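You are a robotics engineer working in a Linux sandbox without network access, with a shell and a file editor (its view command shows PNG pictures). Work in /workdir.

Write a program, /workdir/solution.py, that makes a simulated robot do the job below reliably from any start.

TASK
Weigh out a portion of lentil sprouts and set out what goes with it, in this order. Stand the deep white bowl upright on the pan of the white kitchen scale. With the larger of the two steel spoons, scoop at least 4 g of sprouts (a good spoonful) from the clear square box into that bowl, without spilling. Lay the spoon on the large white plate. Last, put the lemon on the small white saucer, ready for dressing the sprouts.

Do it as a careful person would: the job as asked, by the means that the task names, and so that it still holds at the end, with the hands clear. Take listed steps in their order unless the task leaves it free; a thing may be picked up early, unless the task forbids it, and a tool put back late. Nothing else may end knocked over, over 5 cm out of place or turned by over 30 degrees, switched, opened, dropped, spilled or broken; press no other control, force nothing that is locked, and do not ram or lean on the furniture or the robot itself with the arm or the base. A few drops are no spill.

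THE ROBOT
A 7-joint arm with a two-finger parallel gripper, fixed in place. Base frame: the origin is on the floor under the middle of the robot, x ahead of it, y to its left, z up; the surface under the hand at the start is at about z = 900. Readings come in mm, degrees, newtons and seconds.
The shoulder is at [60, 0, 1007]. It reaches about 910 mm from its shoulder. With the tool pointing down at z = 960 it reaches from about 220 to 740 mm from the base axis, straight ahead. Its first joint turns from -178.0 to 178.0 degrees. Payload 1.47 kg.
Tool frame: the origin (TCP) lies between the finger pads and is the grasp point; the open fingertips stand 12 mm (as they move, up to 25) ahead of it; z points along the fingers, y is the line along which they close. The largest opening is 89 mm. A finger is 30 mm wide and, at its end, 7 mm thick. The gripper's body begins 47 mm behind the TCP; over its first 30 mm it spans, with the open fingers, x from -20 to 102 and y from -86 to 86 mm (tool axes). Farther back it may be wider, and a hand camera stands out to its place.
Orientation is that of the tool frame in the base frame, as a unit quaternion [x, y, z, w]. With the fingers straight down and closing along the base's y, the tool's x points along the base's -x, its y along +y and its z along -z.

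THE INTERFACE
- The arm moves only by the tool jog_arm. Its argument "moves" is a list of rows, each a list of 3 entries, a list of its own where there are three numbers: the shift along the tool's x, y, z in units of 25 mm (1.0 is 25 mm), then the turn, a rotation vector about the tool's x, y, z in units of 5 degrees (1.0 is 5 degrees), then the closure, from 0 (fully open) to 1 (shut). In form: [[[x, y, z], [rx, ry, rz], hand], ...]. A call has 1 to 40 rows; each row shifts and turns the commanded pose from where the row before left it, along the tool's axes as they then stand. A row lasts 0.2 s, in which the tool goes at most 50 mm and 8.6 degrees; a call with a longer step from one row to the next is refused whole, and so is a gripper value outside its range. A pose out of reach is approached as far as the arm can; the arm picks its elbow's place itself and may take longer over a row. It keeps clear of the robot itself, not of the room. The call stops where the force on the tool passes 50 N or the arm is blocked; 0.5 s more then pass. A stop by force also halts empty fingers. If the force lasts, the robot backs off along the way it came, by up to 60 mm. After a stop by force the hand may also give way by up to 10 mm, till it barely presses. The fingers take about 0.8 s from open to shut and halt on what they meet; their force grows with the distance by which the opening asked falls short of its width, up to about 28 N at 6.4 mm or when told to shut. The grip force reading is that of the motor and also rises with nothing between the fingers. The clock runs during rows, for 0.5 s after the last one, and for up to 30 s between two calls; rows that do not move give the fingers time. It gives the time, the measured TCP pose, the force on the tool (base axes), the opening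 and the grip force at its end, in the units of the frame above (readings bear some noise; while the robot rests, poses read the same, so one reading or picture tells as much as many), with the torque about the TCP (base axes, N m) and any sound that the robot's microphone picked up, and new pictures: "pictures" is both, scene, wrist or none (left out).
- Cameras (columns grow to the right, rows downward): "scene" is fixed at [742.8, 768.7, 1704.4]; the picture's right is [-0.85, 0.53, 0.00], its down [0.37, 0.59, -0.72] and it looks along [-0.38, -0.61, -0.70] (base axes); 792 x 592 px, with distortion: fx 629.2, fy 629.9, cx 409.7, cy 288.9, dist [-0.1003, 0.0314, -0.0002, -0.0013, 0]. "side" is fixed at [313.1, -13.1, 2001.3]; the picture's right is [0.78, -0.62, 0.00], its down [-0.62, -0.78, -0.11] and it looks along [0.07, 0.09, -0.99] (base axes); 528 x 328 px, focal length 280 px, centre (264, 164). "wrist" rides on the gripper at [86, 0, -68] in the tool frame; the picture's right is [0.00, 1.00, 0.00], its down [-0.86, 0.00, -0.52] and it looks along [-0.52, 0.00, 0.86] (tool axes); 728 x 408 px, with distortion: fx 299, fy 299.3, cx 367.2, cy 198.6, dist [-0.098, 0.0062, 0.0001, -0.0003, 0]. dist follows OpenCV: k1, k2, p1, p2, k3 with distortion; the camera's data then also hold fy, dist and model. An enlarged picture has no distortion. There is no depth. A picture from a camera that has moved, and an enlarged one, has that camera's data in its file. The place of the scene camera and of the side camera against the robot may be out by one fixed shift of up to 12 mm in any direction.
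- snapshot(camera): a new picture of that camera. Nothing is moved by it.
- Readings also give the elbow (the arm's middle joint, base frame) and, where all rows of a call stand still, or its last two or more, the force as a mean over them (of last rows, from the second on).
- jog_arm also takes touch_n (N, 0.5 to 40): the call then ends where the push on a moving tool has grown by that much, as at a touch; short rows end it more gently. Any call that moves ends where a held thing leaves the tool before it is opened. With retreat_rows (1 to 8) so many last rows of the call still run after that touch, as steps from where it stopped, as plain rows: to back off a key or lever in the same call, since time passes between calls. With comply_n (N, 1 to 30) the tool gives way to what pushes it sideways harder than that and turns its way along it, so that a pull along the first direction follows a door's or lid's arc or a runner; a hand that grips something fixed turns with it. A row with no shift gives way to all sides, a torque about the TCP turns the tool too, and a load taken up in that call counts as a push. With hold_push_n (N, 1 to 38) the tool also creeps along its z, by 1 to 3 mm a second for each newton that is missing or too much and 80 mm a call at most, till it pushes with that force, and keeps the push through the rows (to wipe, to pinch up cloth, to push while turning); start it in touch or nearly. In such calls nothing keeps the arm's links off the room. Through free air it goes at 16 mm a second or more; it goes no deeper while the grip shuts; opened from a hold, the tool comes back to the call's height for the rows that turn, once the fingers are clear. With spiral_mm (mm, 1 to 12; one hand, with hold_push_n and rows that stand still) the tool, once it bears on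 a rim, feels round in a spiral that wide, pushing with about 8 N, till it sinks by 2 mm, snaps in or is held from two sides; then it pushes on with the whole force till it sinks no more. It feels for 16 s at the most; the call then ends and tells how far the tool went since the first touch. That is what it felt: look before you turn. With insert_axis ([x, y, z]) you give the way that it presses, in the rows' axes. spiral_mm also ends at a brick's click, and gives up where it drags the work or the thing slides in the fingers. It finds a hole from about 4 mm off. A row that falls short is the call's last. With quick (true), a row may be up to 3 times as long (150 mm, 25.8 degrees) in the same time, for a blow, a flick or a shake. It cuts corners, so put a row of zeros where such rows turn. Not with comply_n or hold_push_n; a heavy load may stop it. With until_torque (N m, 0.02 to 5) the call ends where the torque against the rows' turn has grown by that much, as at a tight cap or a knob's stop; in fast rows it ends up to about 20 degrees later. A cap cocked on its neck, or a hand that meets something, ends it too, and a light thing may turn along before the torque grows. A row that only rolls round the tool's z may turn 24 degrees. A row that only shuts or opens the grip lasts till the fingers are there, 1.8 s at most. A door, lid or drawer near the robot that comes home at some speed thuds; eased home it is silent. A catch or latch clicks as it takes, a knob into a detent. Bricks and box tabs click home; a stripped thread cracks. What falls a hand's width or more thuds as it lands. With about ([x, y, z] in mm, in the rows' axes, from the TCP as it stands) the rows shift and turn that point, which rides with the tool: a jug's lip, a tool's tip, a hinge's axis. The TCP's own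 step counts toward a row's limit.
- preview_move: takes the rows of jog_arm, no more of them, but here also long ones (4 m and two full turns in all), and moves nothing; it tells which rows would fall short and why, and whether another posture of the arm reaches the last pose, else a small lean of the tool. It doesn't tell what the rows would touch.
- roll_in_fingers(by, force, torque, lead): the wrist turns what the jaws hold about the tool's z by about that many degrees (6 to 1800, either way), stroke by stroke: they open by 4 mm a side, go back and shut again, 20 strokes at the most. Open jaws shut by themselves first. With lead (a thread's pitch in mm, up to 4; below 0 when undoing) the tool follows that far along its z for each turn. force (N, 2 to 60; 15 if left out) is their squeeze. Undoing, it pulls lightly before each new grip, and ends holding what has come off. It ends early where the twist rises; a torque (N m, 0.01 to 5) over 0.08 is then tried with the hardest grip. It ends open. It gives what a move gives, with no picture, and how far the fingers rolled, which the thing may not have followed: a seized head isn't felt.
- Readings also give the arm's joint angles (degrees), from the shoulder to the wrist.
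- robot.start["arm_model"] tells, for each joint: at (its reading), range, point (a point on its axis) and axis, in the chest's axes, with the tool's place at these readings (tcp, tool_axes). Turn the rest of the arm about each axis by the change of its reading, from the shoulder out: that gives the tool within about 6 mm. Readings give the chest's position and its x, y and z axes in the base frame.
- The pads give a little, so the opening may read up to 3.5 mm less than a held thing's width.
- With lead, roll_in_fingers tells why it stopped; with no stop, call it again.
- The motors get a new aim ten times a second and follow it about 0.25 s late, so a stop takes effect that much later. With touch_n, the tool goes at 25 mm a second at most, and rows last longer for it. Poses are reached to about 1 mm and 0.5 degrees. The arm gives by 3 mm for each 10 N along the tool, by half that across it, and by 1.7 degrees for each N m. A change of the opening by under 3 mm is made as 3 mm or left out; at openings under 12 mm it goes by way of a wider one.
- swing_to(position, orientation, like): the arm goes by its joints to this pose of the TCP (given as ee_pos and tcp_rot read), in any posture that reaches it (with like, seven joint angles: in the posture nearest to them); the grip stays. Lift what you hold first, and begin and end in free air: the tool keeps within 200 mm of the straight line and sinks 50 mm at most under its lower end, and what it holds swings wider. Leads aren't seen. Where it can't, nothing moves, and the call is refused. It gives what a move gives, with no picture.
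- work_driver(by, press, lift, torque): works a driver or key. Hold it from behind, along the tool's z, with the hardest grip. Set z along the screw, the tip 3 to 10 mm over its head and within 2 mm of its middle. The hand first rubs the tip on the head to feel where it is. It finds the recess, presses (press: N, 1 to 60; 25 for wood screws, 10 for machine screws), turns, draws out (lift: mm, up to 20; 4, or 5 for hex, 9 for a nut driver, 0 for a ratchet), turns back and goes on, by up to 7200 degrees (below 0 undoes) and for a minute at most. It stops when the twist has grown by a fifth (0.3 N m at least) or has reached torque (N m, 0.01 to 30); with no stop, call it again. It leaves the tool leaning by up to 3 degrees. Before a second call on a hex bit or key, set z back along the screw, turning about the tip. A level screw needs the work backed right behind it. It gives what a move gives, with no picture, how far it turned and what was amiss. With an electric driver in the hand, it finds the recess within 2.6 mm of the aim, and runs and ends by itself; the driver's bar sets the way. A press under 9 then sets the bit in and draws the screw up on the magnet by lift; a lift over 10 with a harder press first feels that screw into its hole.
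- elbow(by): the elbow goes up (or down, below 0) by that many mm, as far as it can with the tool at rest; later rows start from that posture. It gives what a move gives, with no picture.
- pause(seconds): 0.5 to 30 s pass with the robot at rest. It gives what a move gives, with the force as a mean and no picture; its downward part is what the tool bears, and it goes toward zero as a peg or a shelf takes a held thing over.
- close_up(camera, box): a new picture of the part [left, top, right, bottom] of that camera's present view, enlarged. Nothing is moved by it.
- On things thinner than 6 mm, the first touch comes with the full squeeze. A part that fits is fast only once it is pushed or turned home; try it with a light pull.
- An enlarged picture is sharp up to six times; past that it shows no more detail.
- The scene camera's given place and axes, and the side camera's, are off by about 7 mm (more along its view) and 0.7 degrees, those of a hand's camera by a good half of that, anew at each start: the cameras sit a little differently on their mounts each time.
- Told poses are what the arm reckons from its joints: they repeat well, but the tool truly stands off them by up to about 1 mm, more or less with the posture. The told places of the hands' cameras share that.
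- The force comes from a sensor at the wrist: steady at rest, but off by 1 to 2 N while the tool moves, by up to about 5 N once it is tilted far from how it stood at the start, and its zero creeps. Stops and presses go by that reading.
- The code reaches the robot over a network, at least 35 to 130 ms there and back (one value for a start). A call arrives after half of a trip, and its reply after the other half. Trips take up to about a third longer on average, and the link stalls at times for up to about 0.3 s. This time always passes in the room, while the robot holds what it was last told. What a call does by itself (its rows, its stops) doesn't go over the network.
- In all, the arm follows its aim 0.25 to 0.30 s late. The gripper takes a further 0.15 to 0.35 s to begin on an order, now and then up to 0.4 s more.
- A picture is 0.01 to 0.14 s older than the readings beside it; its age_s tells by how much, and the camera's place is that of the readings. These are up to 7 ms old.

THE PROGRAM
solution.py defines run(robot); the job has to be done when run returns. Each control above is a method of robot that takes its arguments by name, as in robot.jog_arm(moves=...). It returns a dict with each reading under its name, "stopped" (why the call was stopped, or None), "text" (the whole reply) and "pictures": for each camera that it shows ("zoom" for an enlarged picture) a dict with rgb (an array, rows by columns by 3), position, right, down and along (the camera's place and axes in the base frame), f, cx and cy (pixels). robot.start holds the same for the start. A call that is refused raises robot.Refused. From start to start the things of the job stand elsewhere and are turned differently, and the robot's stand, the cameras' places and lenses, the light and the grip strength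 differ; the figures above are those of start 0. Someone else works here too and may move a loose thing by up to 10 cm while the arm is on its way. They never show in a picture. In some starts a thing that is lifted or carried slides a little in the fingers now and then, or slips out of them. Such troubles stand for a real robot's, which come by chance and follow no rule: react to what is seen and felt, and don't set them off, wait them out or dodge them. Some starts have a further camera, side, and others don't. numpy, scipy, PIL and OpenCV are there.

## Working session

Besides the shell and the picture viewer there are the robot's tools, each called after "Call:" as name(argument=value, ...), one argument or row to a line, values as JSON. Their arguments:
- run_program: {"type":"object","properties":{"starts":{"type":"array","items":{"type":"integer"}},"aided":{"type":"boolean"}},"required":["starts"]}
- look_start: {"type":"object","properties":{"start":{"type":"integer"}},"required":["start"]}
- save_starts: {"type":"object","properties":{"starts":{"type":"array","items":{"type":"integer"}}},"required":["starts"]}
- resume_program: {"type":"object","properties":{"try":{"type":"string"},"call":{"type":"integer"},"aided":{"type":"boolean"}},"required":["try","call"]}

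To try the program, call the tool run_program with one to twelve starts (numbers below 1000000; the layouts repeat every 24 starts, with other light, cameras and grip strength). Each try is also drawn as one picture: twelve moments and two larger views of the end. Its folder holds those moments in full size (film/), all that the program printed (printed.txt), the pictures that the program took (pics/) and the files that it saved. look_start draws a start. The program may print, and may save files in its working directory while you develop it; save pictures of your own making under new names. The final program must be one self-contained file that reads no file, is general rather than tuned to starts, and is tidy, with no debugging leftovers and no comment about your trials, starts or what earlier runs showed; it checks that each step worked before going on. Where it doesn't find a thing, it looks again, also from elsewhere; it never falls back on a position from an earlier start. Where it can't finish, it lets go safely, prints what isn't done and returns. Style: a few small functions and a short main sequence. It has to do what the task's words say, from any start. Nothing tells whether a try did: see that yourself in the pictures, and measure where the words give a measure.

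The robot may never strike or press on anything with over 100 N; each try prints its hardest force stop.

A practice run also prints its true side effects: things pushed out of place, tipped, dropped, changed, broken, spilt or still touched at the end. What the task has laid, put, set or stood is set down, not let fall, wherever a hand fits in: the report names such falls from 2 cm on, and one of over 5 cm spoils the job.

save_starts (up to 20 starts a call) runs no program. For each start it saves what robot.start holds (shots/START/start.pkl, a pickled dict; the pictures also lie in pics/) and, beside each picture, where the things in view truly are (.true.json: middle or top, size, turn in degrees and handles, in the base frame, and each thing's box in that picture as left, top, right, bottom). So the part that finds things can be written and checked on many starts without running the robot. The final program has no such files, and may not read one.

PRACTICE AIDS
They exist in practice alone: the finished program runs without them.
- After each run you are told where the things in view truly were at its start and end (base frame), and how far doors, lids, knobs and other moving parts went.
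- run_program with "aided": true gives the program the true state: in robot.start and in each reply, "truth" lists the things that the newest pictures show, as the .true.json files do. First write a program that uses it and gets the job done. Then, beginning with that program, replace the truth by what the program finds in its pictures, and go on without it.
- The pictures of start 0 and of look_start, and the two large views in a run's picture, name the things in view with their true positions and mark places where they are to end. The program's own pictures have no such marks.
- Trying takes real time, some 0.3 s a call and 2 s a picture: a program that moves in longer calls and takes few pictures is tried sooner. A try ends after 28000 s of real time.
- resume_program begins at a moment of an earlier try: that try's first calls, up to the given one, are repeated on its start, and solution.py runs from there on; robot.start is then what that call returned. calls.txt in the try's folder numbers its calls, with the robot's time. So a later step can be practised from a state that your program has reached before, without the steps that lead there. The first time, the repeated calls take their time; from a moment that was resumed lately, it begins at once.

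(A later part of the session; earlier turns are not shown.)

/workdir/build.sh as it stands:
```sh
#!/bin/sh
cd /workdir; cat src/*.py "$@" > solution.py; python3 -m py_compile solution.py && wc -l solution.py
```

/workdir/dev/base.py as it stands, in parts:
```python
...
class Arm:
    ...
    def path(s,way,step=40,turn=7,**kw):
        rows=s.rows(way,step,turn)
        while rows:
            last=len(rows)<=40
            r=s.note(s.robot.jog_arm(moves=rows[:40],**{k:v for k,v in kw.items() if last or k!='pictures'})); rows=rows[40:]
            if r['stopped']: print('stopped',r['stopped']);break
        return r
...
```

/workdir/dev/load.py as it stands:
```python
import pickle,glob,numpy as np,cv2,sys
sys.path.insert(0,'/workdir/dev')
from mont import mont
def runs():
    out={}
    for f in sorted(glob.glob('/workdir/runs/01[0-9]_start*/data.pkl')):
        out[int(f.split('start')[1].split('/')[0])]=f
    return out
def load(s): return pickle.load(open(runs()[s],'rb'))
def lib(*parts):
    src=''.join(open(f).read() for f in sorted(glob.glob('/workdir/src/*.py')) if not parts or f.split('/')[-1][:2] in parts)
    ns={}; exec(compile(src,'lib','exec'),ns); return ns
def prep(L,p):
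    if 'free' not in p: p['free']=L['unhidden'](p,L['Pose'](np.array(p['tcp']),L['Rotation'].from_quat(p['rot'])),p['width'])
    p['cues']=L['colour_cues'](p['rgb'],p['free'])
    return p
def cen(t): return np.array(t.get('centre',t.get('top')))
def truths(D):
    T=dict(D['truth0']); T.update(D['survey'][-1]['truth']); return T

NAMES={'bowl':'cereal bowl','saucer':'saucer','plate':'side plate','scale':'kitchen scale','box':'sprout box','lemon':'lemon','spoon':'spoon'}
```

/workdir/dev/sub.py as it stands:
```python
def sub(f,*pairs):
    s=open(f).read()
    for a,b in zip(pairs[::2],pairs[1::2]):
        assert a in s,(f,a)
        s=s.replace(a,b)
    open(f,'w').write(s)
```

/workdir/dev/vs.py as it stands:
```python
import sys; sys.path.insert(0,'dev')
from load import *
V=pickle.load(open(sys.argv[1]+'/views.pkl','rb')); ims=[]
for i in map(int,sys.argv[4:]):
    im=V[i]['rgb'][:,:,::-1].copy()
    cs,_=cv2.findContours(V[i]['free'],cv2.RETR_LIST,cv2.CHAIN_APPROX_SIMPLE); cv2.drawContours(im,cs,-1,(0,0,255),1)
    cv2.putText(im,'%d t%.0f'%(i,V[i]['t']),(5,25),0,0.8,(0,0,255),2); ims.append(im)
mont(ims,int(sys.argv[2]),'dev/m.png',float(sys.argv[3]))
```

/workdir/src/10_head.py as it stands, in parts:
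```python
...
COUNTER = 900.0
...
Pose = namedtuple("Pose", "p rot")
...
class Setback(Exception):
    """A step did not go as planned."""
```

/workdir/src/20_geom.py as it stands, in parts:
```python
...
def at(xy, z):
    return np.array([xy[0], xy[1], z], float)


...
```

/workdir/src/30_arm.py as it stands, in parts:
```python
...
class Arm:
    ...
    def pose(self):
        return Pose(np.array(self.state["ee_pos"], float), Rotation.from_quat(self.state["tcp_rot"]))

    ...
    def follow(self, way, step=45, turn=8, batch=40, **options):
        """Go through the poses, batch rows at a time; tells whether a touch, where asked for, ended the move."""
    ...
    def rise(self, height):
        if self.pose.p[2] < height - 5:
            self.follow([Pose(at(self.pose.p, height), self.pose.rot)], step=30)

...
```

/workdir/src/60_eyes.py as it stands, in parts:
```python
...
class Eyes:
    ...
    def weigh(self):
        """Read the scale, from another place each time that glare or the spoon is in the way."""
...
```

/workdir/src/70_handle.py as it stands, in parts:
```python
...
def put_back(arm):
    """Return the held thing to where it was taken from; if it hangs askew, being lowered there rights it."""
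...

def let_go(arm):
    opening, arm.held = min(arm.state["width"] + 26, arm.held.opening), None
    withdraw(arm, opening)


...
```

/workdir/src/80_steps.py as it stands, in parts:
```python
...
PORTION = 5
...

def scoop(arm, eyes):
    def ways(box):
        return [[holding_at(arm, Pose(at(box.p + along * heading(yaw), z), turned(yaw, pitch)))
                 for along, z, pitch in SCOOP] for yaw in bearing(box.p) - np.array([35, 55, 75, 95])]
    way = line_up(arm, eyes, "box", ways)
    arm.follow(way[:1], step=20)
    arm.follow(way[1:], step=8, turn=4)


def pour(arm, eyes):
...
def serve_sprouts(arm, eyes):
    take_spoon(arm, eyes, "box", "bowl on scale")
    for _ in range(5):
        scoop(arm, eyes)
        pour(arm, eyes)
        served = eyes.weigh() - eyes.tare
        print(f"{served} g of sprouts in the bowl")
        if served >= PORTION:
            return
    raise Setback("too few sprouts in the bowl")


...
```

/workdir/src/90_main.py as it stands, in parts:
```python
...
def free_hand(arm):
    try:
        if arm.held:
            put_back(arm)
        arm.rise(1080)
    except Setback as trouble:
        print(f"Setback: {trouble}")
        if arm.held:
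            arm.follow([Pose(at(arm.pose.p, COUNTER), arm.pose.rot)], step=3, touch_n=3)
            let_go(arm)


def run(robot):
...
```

```bash
cd /workdir; for s in 76 84 90 94; do echo $s; grep -h "in hand spoon" runs/023_start$s/log.txt | awk '{print $(NF-2)}' | tr '\n' ' '; echo; done; grep -n "see spoon r130" runs/023_start96/log.txt | head -1; awk '/see spoon r130/{f=1} f' runs/023_start96/log.txt | cut -c1-170
```

```text
76
14 42 17 22 24 24 24 
84
18 42 18 18 18 19 19 
90
17 42 17 17 17 17 17 
94
19 43 24 24 26 26 26 
47:  see spoon r130 v14 0.62 [366.  29.] 0 err [-4. -1.]
  see spoon r130 v14 0.62 [366.  29.] 0 err [-4. -1.]
92.5 [   4  296 1038   -4  -30    0] [  4 -65   2 162  -1  53   5] F [1.2, -0.3, 0.1] w 33.5   
96.0 [  4 296 964  -4 -30   0] [  4 -64   3 174   0  41   6] F [1.2, -0.4, 0.0] w 33.5   touch
  see spoon r30 v15 0.65 [365.  27.] 0 err [-5. -3.]
99.8 [  4 311 931  -4 -30   0] [  3 -55   3 176   0  29   6] F [1.5, -0.4, -0.3] w 33.5   touch
101.4 [  4 311 931  -4 -30   0] [  3 -55   3 176   0  29   6] F [1.3, -0.5, 0.0] w 7.1   
102.8 [  4 310 951  -4 -30   0] [  3 -58   3 174   0  34   6] F [1.3, -0.3, -0.5] w 7.1 spoon  
104.1 [   4  310 1030   -4  -30    0] [  3 -60   2 162   0  49   5] F [1.5, -0.4, -0.5] w 7.1 spoon  
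105.9 [  13  427 1081  -42  -30    1] [-16 -31  32 132  -6  53  47] F [1.1, -1.0, -1.2] w 7.1 spoon  
  in hand spoon off [ 4. -4. -0.] tilt 18 w 7.1
  see box r130 v16 0.79 [567.  51.] 87 err [-3.  1.]
107.9 [  13  427 1081  -42  -30    0] [-16 -31  32 132  -6  53  47] F [1.2, -0.9, -1.5] w 7.1 spoon  
110.5 [  10  458 1064  -39    8    0] [-18   2  25  98   4  87  36] F [-0.4, 0.5, -0.5] w 7.1 spoon  touch
  in hand spoon off [ 5. -5. -0.] tilt 42 w 7.1
  see box r30 v17 0.61 [569.  50.] 89 err [-1. -0.]
112.7 [   9  462 1017  -38   10    0] [-18   4  25 103   5  81  35] F [-0.5, 0.2, -0.1] w 7.1 spoon  
118.2 [   9  468 1028  -38  -33    0] [-15 -21  29 136 -19  40  56] F [1.0, -0.6, -1.5] w 5.9 spoon  
121.8 [ -14  551 1033  -36  -33    0] [-29  -3  21 119 -30  42  60] F [1.1, -0.9, -2.4] w 5.9 spoon  
  in hand spoon off [-14.  -3.  -9.] tilt 18 w 5.9
  see bowl on scale r130 v18 0.71 [ 643. -182.] 0.0 err [-2.  0.]
123.7 [ -14  547 1032  -36  -33    0] [-29  -4  21 120 -30  42  61] F [1.2, -1.0, -2.1] w 5.9 spoon  
124.9 [ -14  548 1022  -36  -30    0] [-29  -2  20 118 -28  44  58] F [1.2, -0.9, -2.2] w 5.9 spoon  touch
  in hand spoon off [-14.  -4.  -9.] tilt 18 w 5.9
  see bowl on scale r30 v19 0.69 [ 646. -185.] 0.0 err [ 1. -3.]
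129.6 [ -16  549 1009  -64   22   58] [-38  -3  11 130  84  43   2] F [1.1, 1.1, -0.5] w 5.9 spoon  
132.6 [ -14  547 1036  -36  -29    0] [-26  -2  18 117 -26  46  57] F [1.2, -1.3, -2.2] w 5.9 spoon  
134.2 [  -9  478 1102  -10  -25    0] [-23 -20  13 123   0  51  10] F [1.3, -0.8, -0.9] w 5.9 spoon  
  in hand spoon off [-14.  -4.  -8.] tilt 20 w 5.9
  see display r130 v20 0.82 [ 538. -183.] 3 err None
  read 337
137.3 [  13  427 1081  -42  -29    1] [-19 -32  34 132  -3  53  45] F [1.5, -1.2, -1.1] w 5.9 spoon  
  in hand spoon off [-14.  -4.  -8.] tilt 20 w 5.9
  see box r130 v21 0.77 [568.  50.] 87 err [-2.  0.]
139.3 [  13  428 1081  -42  -30    0] [-19 -32  35 132  -4  53  46] F [1.5, -0.9, -1.7] w 5.9 spoon  
141.9 [   9  459 1063  -38    8    1] [-21   2  28  99   5  86  36] F [-0.5, 0.4, -0.1] w 5.9 spoon  touch
  in hand spoon off [-14.  -4.  -8.] tilt 44 w 5.9
  see box r30 v22 0.62 [570.  50.] 89 err [-0. -0.]
144.1 [   9  463 1017  -38   10    1] [-21   4  28 104   4  81  35] F [-0.4, 0.5, -0.2] w 5.9 spoon  
SETBACK the spoon slid in the fingers
149.3 [   8  469 1028  -38  -33    0] [-20 -22  33 135 -16  40  54] F [1.6, -1.1, -1.6] w 2.8 spoon  
152.4 [   4  312 1031   -5  -30    0] [  5 -60   1 161  -2  49   7] F [1.7, -0.4, -0.4] w 2.8 spoon  
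159.2 [  4 311 948  -4 -31   0] [  4 -58   2 175  -3  33   8] F [1.7, -0.2, 1.2] w 2.5 spoon stopped in row 31: the force on the tool changed by as much  touch
160.6 [  4 312 948  -4 -30   0] [  4 -57   2 174  -3  33   8] F [1.4, -0.6, 0.1] w 27.9   
161.8 [  5 293 979  -5 -30   0] [  5 -66   2 172  -2  44   8] F [1.3, -0.5, 0.2] w 27.9   
163.0 [   4  294 1039   -5  -30    0] [  5 -65   1 162  -2  53   7] F [1.4, -0.5, 0.3] w 27.9   
164.0 [   4  295 1080   -5  -30    0] [  5 -64   1 155  -2  59   6] F [1.4, -0.4, 0.0] w 27.9   
168.3 [ -44  400 1180   90    0    0] [-43 -11  -1  93   0  98 -90] F [0.1, 0.2, 0.2] w 88.7   
169.9 [ -48  404 1188   98  -19    0] [ -46   -7  -12   89   17  103 -105] F [0.4, 0.2, 1.2] w 88.7   
  MOVED spoon [485.0, 92.0, 1051.0] -28.0 -> [353.0, 34.0, 909.0] 8.0 tilt 17
172.2 [ -34  403 1188   99  -19    0] [ -39   -6   -5   88   18  104 -106] F [-0.3, 0.7, 1.2] w 88.7   
174.6 [ -20  405 1187   99  -19    0] [ -32   -6    1   88   18  104 -107] F [0.0, 0.5, 1.1] w 88.7   
177.2 [  -6  404 1189   98  -19    0] [ -25   -6    7   88   19  104 -107] F [-0.2, 0.9, 1.1] w 88.7   
179.6 [   8  405 1187   98  -19    0] [ -18   -7   14   88   20  104 -108] F [-0.4, 1.0, 1.1] w 88.7   
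181.9 [  22  404 1189   98  -19    0] [ -11   -7   20   88   21  105 -108] F [-0.8, 1.0, 1.0] w 88.7   
184.3 [  36  404 1187   99  -19    0] [  -4   -7   26   88   21  105 -109] F [-1.1, 1.2, 0.6] w 88.7   
186.9 [  50  405 1188   98  -19    0] [   2   -8   32   88   22  105 -110] F [-1.1, 1.2, 0.3] w 88.7   
  see spoon r680 v30 0.49 [351.  33.] 8 err [-2. -1.]
194.5 [   6  400 1180    0    0    0] [  3 -11   3  93   1  98  -1] F [0.1, 0.2, 0.1] w 34.1   
196.3 [   5  282 1036    3  -30    0] [  6 -69  -1 163   0  55  -3] F [0.8, -0.5, 0.2] w 34.1   
  see spoon r130 v31 0.65 [351.  32.] 7 err [-2. -2.]
198.4 [   5  282 1037    2  -30    0] [  5 -69  -1 163   0  56  -2] F [1.1, -0.2, 0.5] w 34.1   
202.0 [  5 283 965   2 -30   0] [  5 -70  -1 175   0  44  -3] F [1.2, -0.2, 0.5] w 34.1   touch
  see spoon r30 v32 0.64 [351.  32.] 7 err [-2. -2.]
206.1 [  5 298 930   2 -30   0] [  5 -61  -1 179   0  32  -3] F [1.2, -0.3, 0.5] w 34.1   touch
207.7 [  5 298 930   2 -30   0] [  6 -61  -2 178   0  33  -3] F [1.1, -0.1, 0.6] w 7.1   
209.1 [  5 298 950   2 -30   0] [  6 -63  -2 176   0  37  -3] F [1.2, -0.4, -0.4] w 7.1 spoon  
SETBACK the spoon slid in the fingers
210.2 [   5  298 1030    2  -30    0] [  6 -64  -1 163   0  51  -2] F [1.4, -0.3, 0.3] w 0.0 spoon  
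SETBACK the spoon slipped out of the fingers
210.8 [   5  298 1030    2  -30    0] [  6 -64  -1 163   0  51  -2] F [1.3, -0.3, 0.2] w 0.0  stopped in row 1: the held thing left the tool; the commande 
211.8 [   5  298 1080    2  -30    0] [  6 -63  -1 154   0  58  -2] F [1.1, -0.2, 0.1] w 0.0   
216.1 [ -44  400 1180   90    0    0] [-43 -11  -1  94   0  98 -90] F [-0.1, 0.1, 0.2] w 88.7   
217.6 [ -48  404 1188   98  -19    0] [ -46   -7  -12   89   17  103 -105] F [0.5, 0.7, 1.7] w 88.7   
  MOVED spoon [353.0, 34.0, 909.0] 8.0 -> [281.0, 11.0, 905.0] 10.0 tilt 4
219.9 [ -34  404 1188   98  -19    0] [ -39   -6   -5   88   18  104 -106] F [-0.1, 0.6, 1.3] w 88.7   
222.3 [ -20  403 1187   98  -19    0] [ -32   -7    1   89   18  104 -107] F [0.0, 1.0, 0.8] w 88.7   
224.9 [  -6  404 1188   98  -19    0] [ -25   -6    7   88   19  104 -107] F [-0.6, 1.1, 1.1] w 88.7   
227.2 [   8  404 1188   99  -19    0] [ -18   -7   13   88   20  104 -108] F [-0.9, 1.1, 0.6] w 88.7   
229.6 [  22  404 1188   98  -19    0] [ -11   -7   20   88   20  105 -108] F [-0.8, 1.1, 0.8] w 88.7   
232.0 [  36  404 1187   98  -19    0] [  -4   -7   26   88   21  105 -109] F [-1.2, 1.0, 0.3] w 88.7   
234.4 [  50  404 1188   98  -19    0] [  -4   -8   37   88   23  106 -111] F [-1.1, 0.8, -0.8] w 88.7   
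  see spoon r680 v40 0.48 [279.  10.] 10 err [-2. -1.]
242.0 [   3  400 1180    0    0    0] [  0 -11   3  93   0  98  -1] F [-0.1, 0.0, 0.0] w 34.4   
  no way [  1. 224. 931.   9. -30.   0.] would fall short: row 6 (row 6: joint 2, 4 at its end (1 is at the shoulder); short by 11.0 mm and 0.0 degrees; another posture o
244.2 [   1  217 1037    8  -22    0] [  3 -78  -4 161   0  75  -8] F [1.0, -0.2, 0.3] w 34.4   
  see spoon r130 v41 0.61 [278.   8.] 9 err [-3. -3.]
246.4 [   0  215 1038    9  -22    0] [  2 -79  -4 161  -1  76  -8] F [0.8, -0.2, 0.4] w 34.4   
250.0 [  0 216 967   8 -22   0] [  1 -85  -5 174  -1  69  -9] F [0.8, -0.2, 0.4] w 34.4   touch
  see spoon r30 v42 0.63 [277.   7.] 10 err [-4. -4.]
254.0 [  1 227 930   8 -22   0] [  1 -83  -5 180  -2  62  -9] F [0.7, -0.1, 0.3] w 34.4   touch
255.6 [  1 227 930   8 -22   0] [  1 -82  -5 180  -2  61  -9] F [0.9, 0.0, 0.4] w 7.1   
257.0 [  1 227 950   8 -22   0] [  2 -82  -5 176  -1  64  -9] F [1.0, -0.5, -0.3] w 7.1 spoon  
258.2 [   1  227 1030    8  -22    0] [  3 -76  -4 162   0  72  -8] F [0.7, -0.1, -0.2] w 7.1 spoon  
260.6 [  12  432 1082  -42  -22    1] [-15 -25  29 126  -3  60  44] F [0.9, -0.6, -0.9] w 7.1 spoon  
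  in hand spoon off [ 4. -5. -3.] tilt 18 w 7.1
  see box r130 v43 0.78 [567.  50.] 89 err [-3.  0.]
262.5 [  12  430 1081  -42  -22    0] [-15 -26  29 126  -3  61  44] F [0.9, -0.7, -1.4] w 7.1 spoon  
265.1 [   9  460 1061  -38   16    1] [-18   8  24  91   6  94  35] F [-0.8, 0.6, -0.3] w 7.1 spoon  touch
  in hand spoon off [ 4. -5. -3.] tilt 39 w 7.1
  see box r30 v44 0.50 [570.  50.] 89 err [-0. -0.]
267.3 [   9  464 1013  -39   18    0] [-17  11  23  96   6  89  35] F [-1.1, 0.9, -0.3] w 7.1 spoon  
272.5 [   8  471 1028  -38  -25    0] [-13 -16  25 129 -13  47  49] F [0.9, -0.6, -0.9] w 7.1 spoon  
275.9 [ -14  552 1031  -36  -25    0] [-24   0  15 113 -21  49  52] F [0.9, -1.0, -2.0] w 6.8 spoon  
  in hand spoon off [ 4. -5. -3.] tilt 20 w 6.8
  see bowl on scale r130 v45 0.72 [ 645. -186.] 0.0 err [ 0. -4.]
277.8 [ -14  554 1033  -35  -25    0] [-24   1  15 112 -21  50  52] F [1.3, -0.8, -2.0] w 6.8 spoon  
279.1 [ -15  553 1020  -35  -22    0] [-25   2  15 112 -19  50  50] F [0.9, -0.7, -1.5] w 6.8 spoon  touch
  in hand spoon off [ 4. -5. -4.] tilt 19 w 6.8
  see bowl on scale r30 v46 0.64 [ 646. -186.] 0.0 err [ 1. -4.]
283.8 [ -16  555 1006  -57   26   60] [-42   2  10 126  82  54   0] F [0.6, 1.4, -0.4] w 6.8 spoon  
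286.8 [ -14  554 1034  -35  -22    0] [-22   2  13 110 -18  53  48] F [0.7, -0.7, -1.6] w 6.8 spoon  
288.4 [  -9  477 1103  -10  -25    1] [-22 -20  13 123   1  51  10] F [1.0, -0.7, -0.7] w 6.8 spoon  
  in hand spoon off [ 4. -4. -3.] tilt 20 w 6.8
  see display r130 v47 0.82 [ 539. -183.] 177 err None
  read 344
295.8 [  55  589 1032    0  -19    0] [ 15  10  43 103  -9  51   5] F [0.5, 0.2, 0.4] w 6.8 spoon  
  in hand spoon off [ 4. -5. -4.] tilt 20 w 6.8
  see plate r130 v48 0.85 [392. 478.] 0.0 err [1. 1.]
297.6 [  55  592 1033    0  -19    0] [ 15  11  42 102 -10  51   6] F [-0.1, 0.5, 0.4] w 6.8 spoon  
301.0 [ 55 592 965   0 -19   1] [ 16  14  41 110 -13  41   9] F [0.1, 0.4, 0.6] w 6.8 spoon  touch
  in hand spoon off [ 4. -4. -3.] tilt 21 w 6.8
  see plate r30 v49 0.82 [392. 475.] 0.0 err [ 1. -2.]
304.8 [ 55 592 951   0 -19   1] [ 17  15  40 111 -14  39  10] F [0.1, 0.2, 1.0] w 6.8 spoon stopped in row 11: the force on the tool changed by as much  touch
306.2 [ 55 592 951   0 -19   1] [ 17  15  40 111 -14  39  10] F [0.2, 0.5, 1.2] w 32.9   
307.4 [ 55 580 984   0 -19   1] [ 15  10  42 111  -9  43   6] F [0.2, 0.5, 0.6] w 32.9   
308.6 [  55  580 1045    0  -19    0] [ 14   7  42 104  -6  52   3] F [0.2, 0.4, 0.9] w 32.9   
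310.0 [  55  494 1100    0  -27    0] [ 15 -22  35 122  19  49 -14] F [0.0, 0.9, 1.9] w 32.9   
  MOVED spoon [397.0, 479.0, 941.0] 57.0 -> [396.0, 477.0, 922.0] 58.0 tilt 7
  see spoon on plate r130 v50 0.65 [393. 474.] 58 err [-3. -3.]
```

```bash
cd /workdir && grep -l "spoon sli" runs/*/log.txt | while read f; do echo == $f; grep -B3 -A1 "SETBACK the spoon" $f | cut -c1-140; grep "MOVED spoon" $f; done
```

```text
== runs/015_start65/log.txt
91.2 [ 14 325 932 -14 -30   0] [  9 -50  10 173  -2  27  20] F [-0.3, 0.8, 1.4] w 6.6   
  spoon tilt 7 6.6
93.6 [ 14 325 951 -14 -30   0] [ 10 -52   9 171  -2  32  19] F [-0.5, 1.0, 0.7] w 6.6 spoon  
SETBACK the spoon slipped out of the fingers
94.9 [  14  325 1030  -14  -30    0] [ 10 -56   8 160  -2  47  17] F [-0.3, 0.8, 1.0] w 0.0   
== runs/017_start66/log.txt
  see spoon r30 v15 0.73 [225. 258.] 135 err [ 3. -2.]
90.0 [ 58 307 931  77 -30   0] [ 75 -35 -34 155  14  56 -97] F [0.2, -0.6, 0.3] w 33.7   touch
91.7 [ 58 307 931  77 -30   0] [ 75 -35 -34 155  14  56 -97] F [0.3, -0.5, 0.1] w 7.2   
SETBACK the spoon slipped out of the fingers
93.3 [ 58 307 951  77 -30   0] [ 74 -37 -32 153  13  60 -95] F [0.4, -0.7, 0.3] w 0.0  stopped in row 4: the held thing left the tool; the c
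  MOVED spoon [12.0, 551.0, 945.0] 95.0 -> [12.0, 550.0, 922.0] 96.0 tilt 2
== runs/018_start79/log.txt
  see spoon r30 v18 0.58 [273. 312.] 45 err [-3. -6.]
100.6 [ 56 388 929 -11 -22   0] [ 49 -27   9 156  -3  29  15] F [-0.5, 0.3, 0.1] w 34.5   touch
102.0 [ 56 388 930 -12 -22   0] [ 49 -27   9 156  -3  29  16] F [-0.7, 0.0, -0.1] w 7.2   
SETBACK the spoon slipped out of the fingers
103.5 [ 56 388 950 -12 -22   0] [ 49 -29   9 154  -2  33  15] F [-0.2, -0.2, -0.1] w 0.0  stopped in row 4: the held thing left the tool; th
  MOVED spoon [276.0, 318.0, 909.0] 45.0 -> [273.0, 315.0, 909.0] 44.0 tilt 0
  MOVED spoon [330.0, 446.0, 1046.0] 20.0 -> [274.0, 314.0, 909.0] 43.0 tilt 4
  MOVED spoon [329.0, 446.0, 1047.0] 21.0 -> [276.0, 314.0, 909.0] 44.0 tilt 17
  MOVED spoon [328.0, 447.0, 1045.0] 22.0 -> [276.0, 313.0, 909.0] 45.0 tilt 17
== runs/021_start85/log.txt
  see spoon r30 v15 0.63 [253. 287.] 232 err [1. 1.]
107.5 [ 56 340 930 177 -30   0] [ 157  -46  -85  117  -30   99 -144] F [-0.4, 0.0, 0.5] w 33.5   touch
108.9 [ 56 340 930 177 -30   0] [ 157  -46  -85  117  -30   99 -144] F [-0.1, -0.1, 0.4] w 6.6   
SETBACK the spoon slipped out of the fingers
110.5 [ 56 339 950 177 -30   0] [ 156  -45  -83  115  -28  102 -144] F [-0.3, 0.1, 0.3] w 0.0  stopped in row 4: the held thing left the too
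  MOVED spoon [252.0, 286.0, 909.0] -127.0 -> [255.0, 289.0, 909.0] -127.0 tilt 0
  MOVED spoon [125.0, 463.0, 943.0] 82.0 -> [124.0, 462.0, 923.0] 82.0 tilt 3
== runs/023_start96/log.txt
  in hand spoon off [-14.  -4.  -8.] tilt 44 w 5.9
  see box r30 v22 0.62 [570.  50.] 89 err [-0. -0.]
144.1 [   9  463 1017  -38   10    1] [-21   4  28 104   4  81  35] F [-0.4, 0.5, -0.2] w 5.9 spoon  
SETBACK the spoon slid in the fingers
149.3 [   8  469 1028  -38  -33    0] [-20 -22  33 135 -16  40  54] F [1.6, -1.1, -1.6] w 2.8 spoon  
--
206.1 [  5 298 930   2 -30   0] [  5 -61  -1 179   0  32  -3] F [1.2, -0.3, 0.5] w 34.1   touch
207.7 [  5 298 930   2 -30   0] [  6 -61  -2 178   0  33  -3] F [1.1, -0.1, 0.6] w 7.1   
209.1 [  5 298 950   2 -30   0] [  6 -63  -2 176   0  37  -3] F [1.2, -0.4, -0.4] w 7.1 spoon  
SETBACK the spoon slid in the fingers
210.2 [   5  298 1030    2  -30    0] [  6 -64  -1 163   0  51  -2] F [1.4, -0.3, 0.3] w 0.0 spoon  
SETBACK the spoon slipped out of the fingers
210.8 [   5  298 1030    2  -30    0] [  6 -64  -1 163   0  51  -2] F [1.3, -0.3, 0.2] w 0.0  stopped in row 1: the held thing left the tool
  MOVED spoon [485.0, 92.0, 1051.0] -28.0 -> [353.0, 34.0, 909.0] 8.0 tilt 17
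  MOVED spoon [353.0, 34.0, 909.0] 8.0 -> [281.0, 11.0, 905.0] 10.0 tilt 4
  MOVED spoon [397.0, 479.0, 941.0] 57.0 -> [396.0, 477.0, 922.0] 58.0 tilt 7
```

```bash
cd /workdir && python3 dev/vs.py runs/023_start96 3 0.7 15 16 18 21 22 31 32 41 42
```

```text
(no output)
```

View /workdir/dev/m.png

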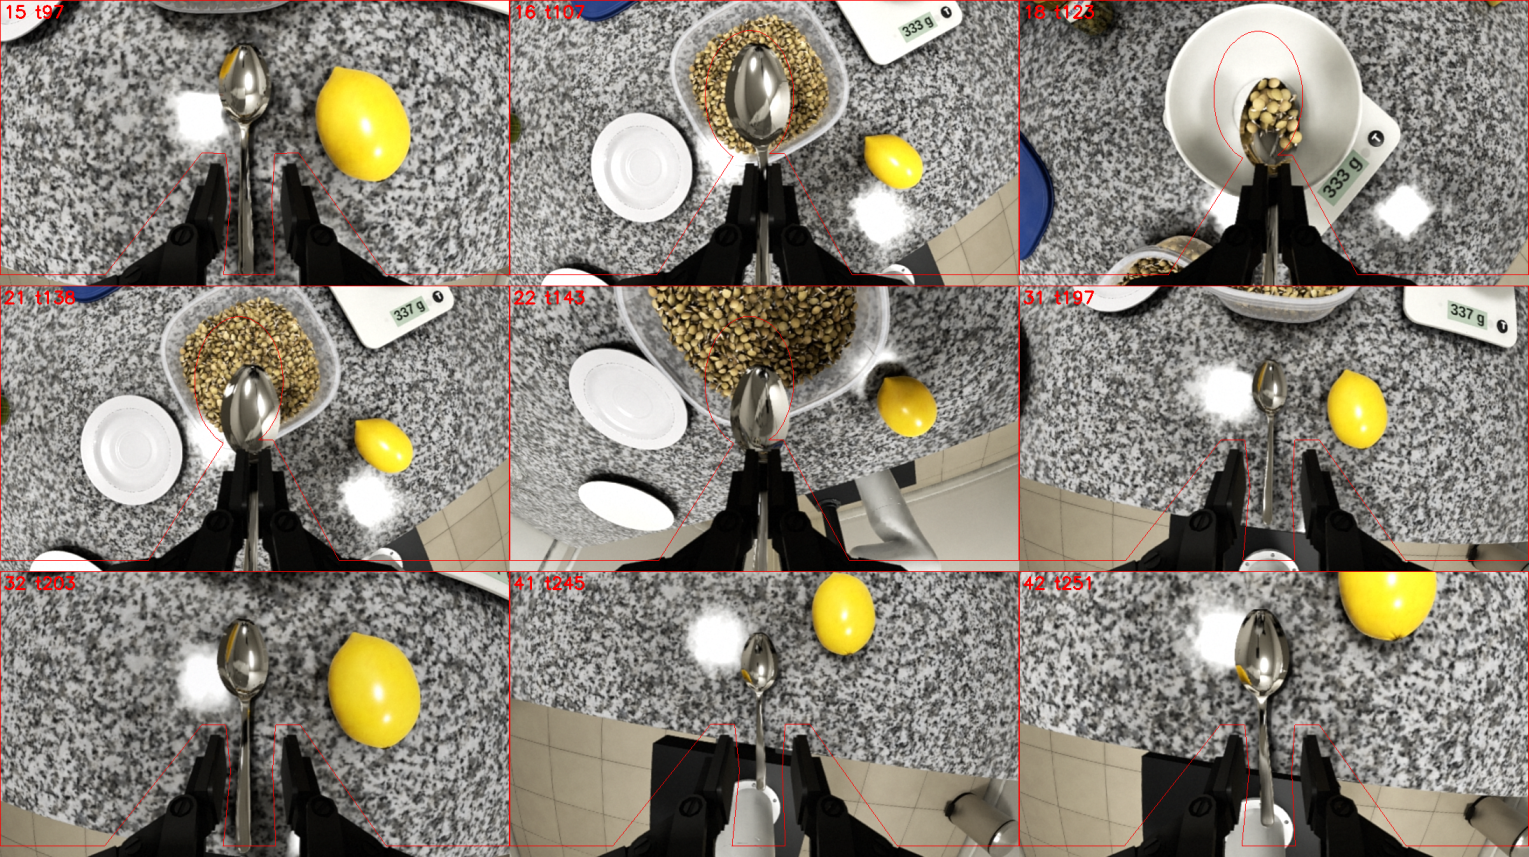

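```bash
cd /workdir && cat dev/sub.py && python3 - <<'E'
import sys; sys.path.insert(0,'dev')
from sub import sub
sub('src/80_steps.py','''    for _ in range(5):
        scoop(arm, eyes)
        pour(arm, eyes)
        served = eyes.weigh() - eyes.tare
        print(f"{served} g of sprouts in the bowl")
        if served >= PORTION:
            return
    raise Setback("too few sprouts in the bowl")
''','''    scoop(arm, eyes)
    pour(arm, eyes)
    served = eyes.weigh() - eyes.tare
    print(f"{served} g of sprouts in the bowl")
    if served < PORTION:
        raise Setback("too few sprouts in the bowl")
''')
sub('src/90_main.py','''    for _ in range(5):
        try:''','''    for _ in range(6):
        try:''','''    try:
        if arm.held:
            put_back(arm)
        arm.rise(1080)
    except Setback as trouble:
        print(f"Setback: {trouble}")
        if arm.held:
            arm.follow([Pose(at(arm.pose.p, COUNTER), arm.pose.rot)], step=3, touch_n=3)
            let_go(arm)
''','''    """Put back what is held, or else set it down right here, and lift the hand clear."""
    for release in (put_back, set_down_here):
        with suppress(Setback, arm.robot.Refused):
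            if arm.held:
                release(arm)
    with suppress(Setback, arm.robot.Refused):
        arm.rise(1080)
''')
sub('src/70_handle.py','''def let_go(arm):''','''def set_down_here(arm):
    arm.follow([Pose(at(arm.pose.p, COUNTER), arm.pose.rot)], step=3, touch_n=3)
    let_go(arm)


def let_go(arm):''')
E
./build.sh dev/debug.py
```

```text
def sub(f,*pairs):
    s=open(f).read()
    for a,b in zip(pairs[::2],pairs[1::2]):
        assert a in s,(f,a)
        s=s.replace(a,b)
    open(f,'w').write(s)
903 solution.py
```

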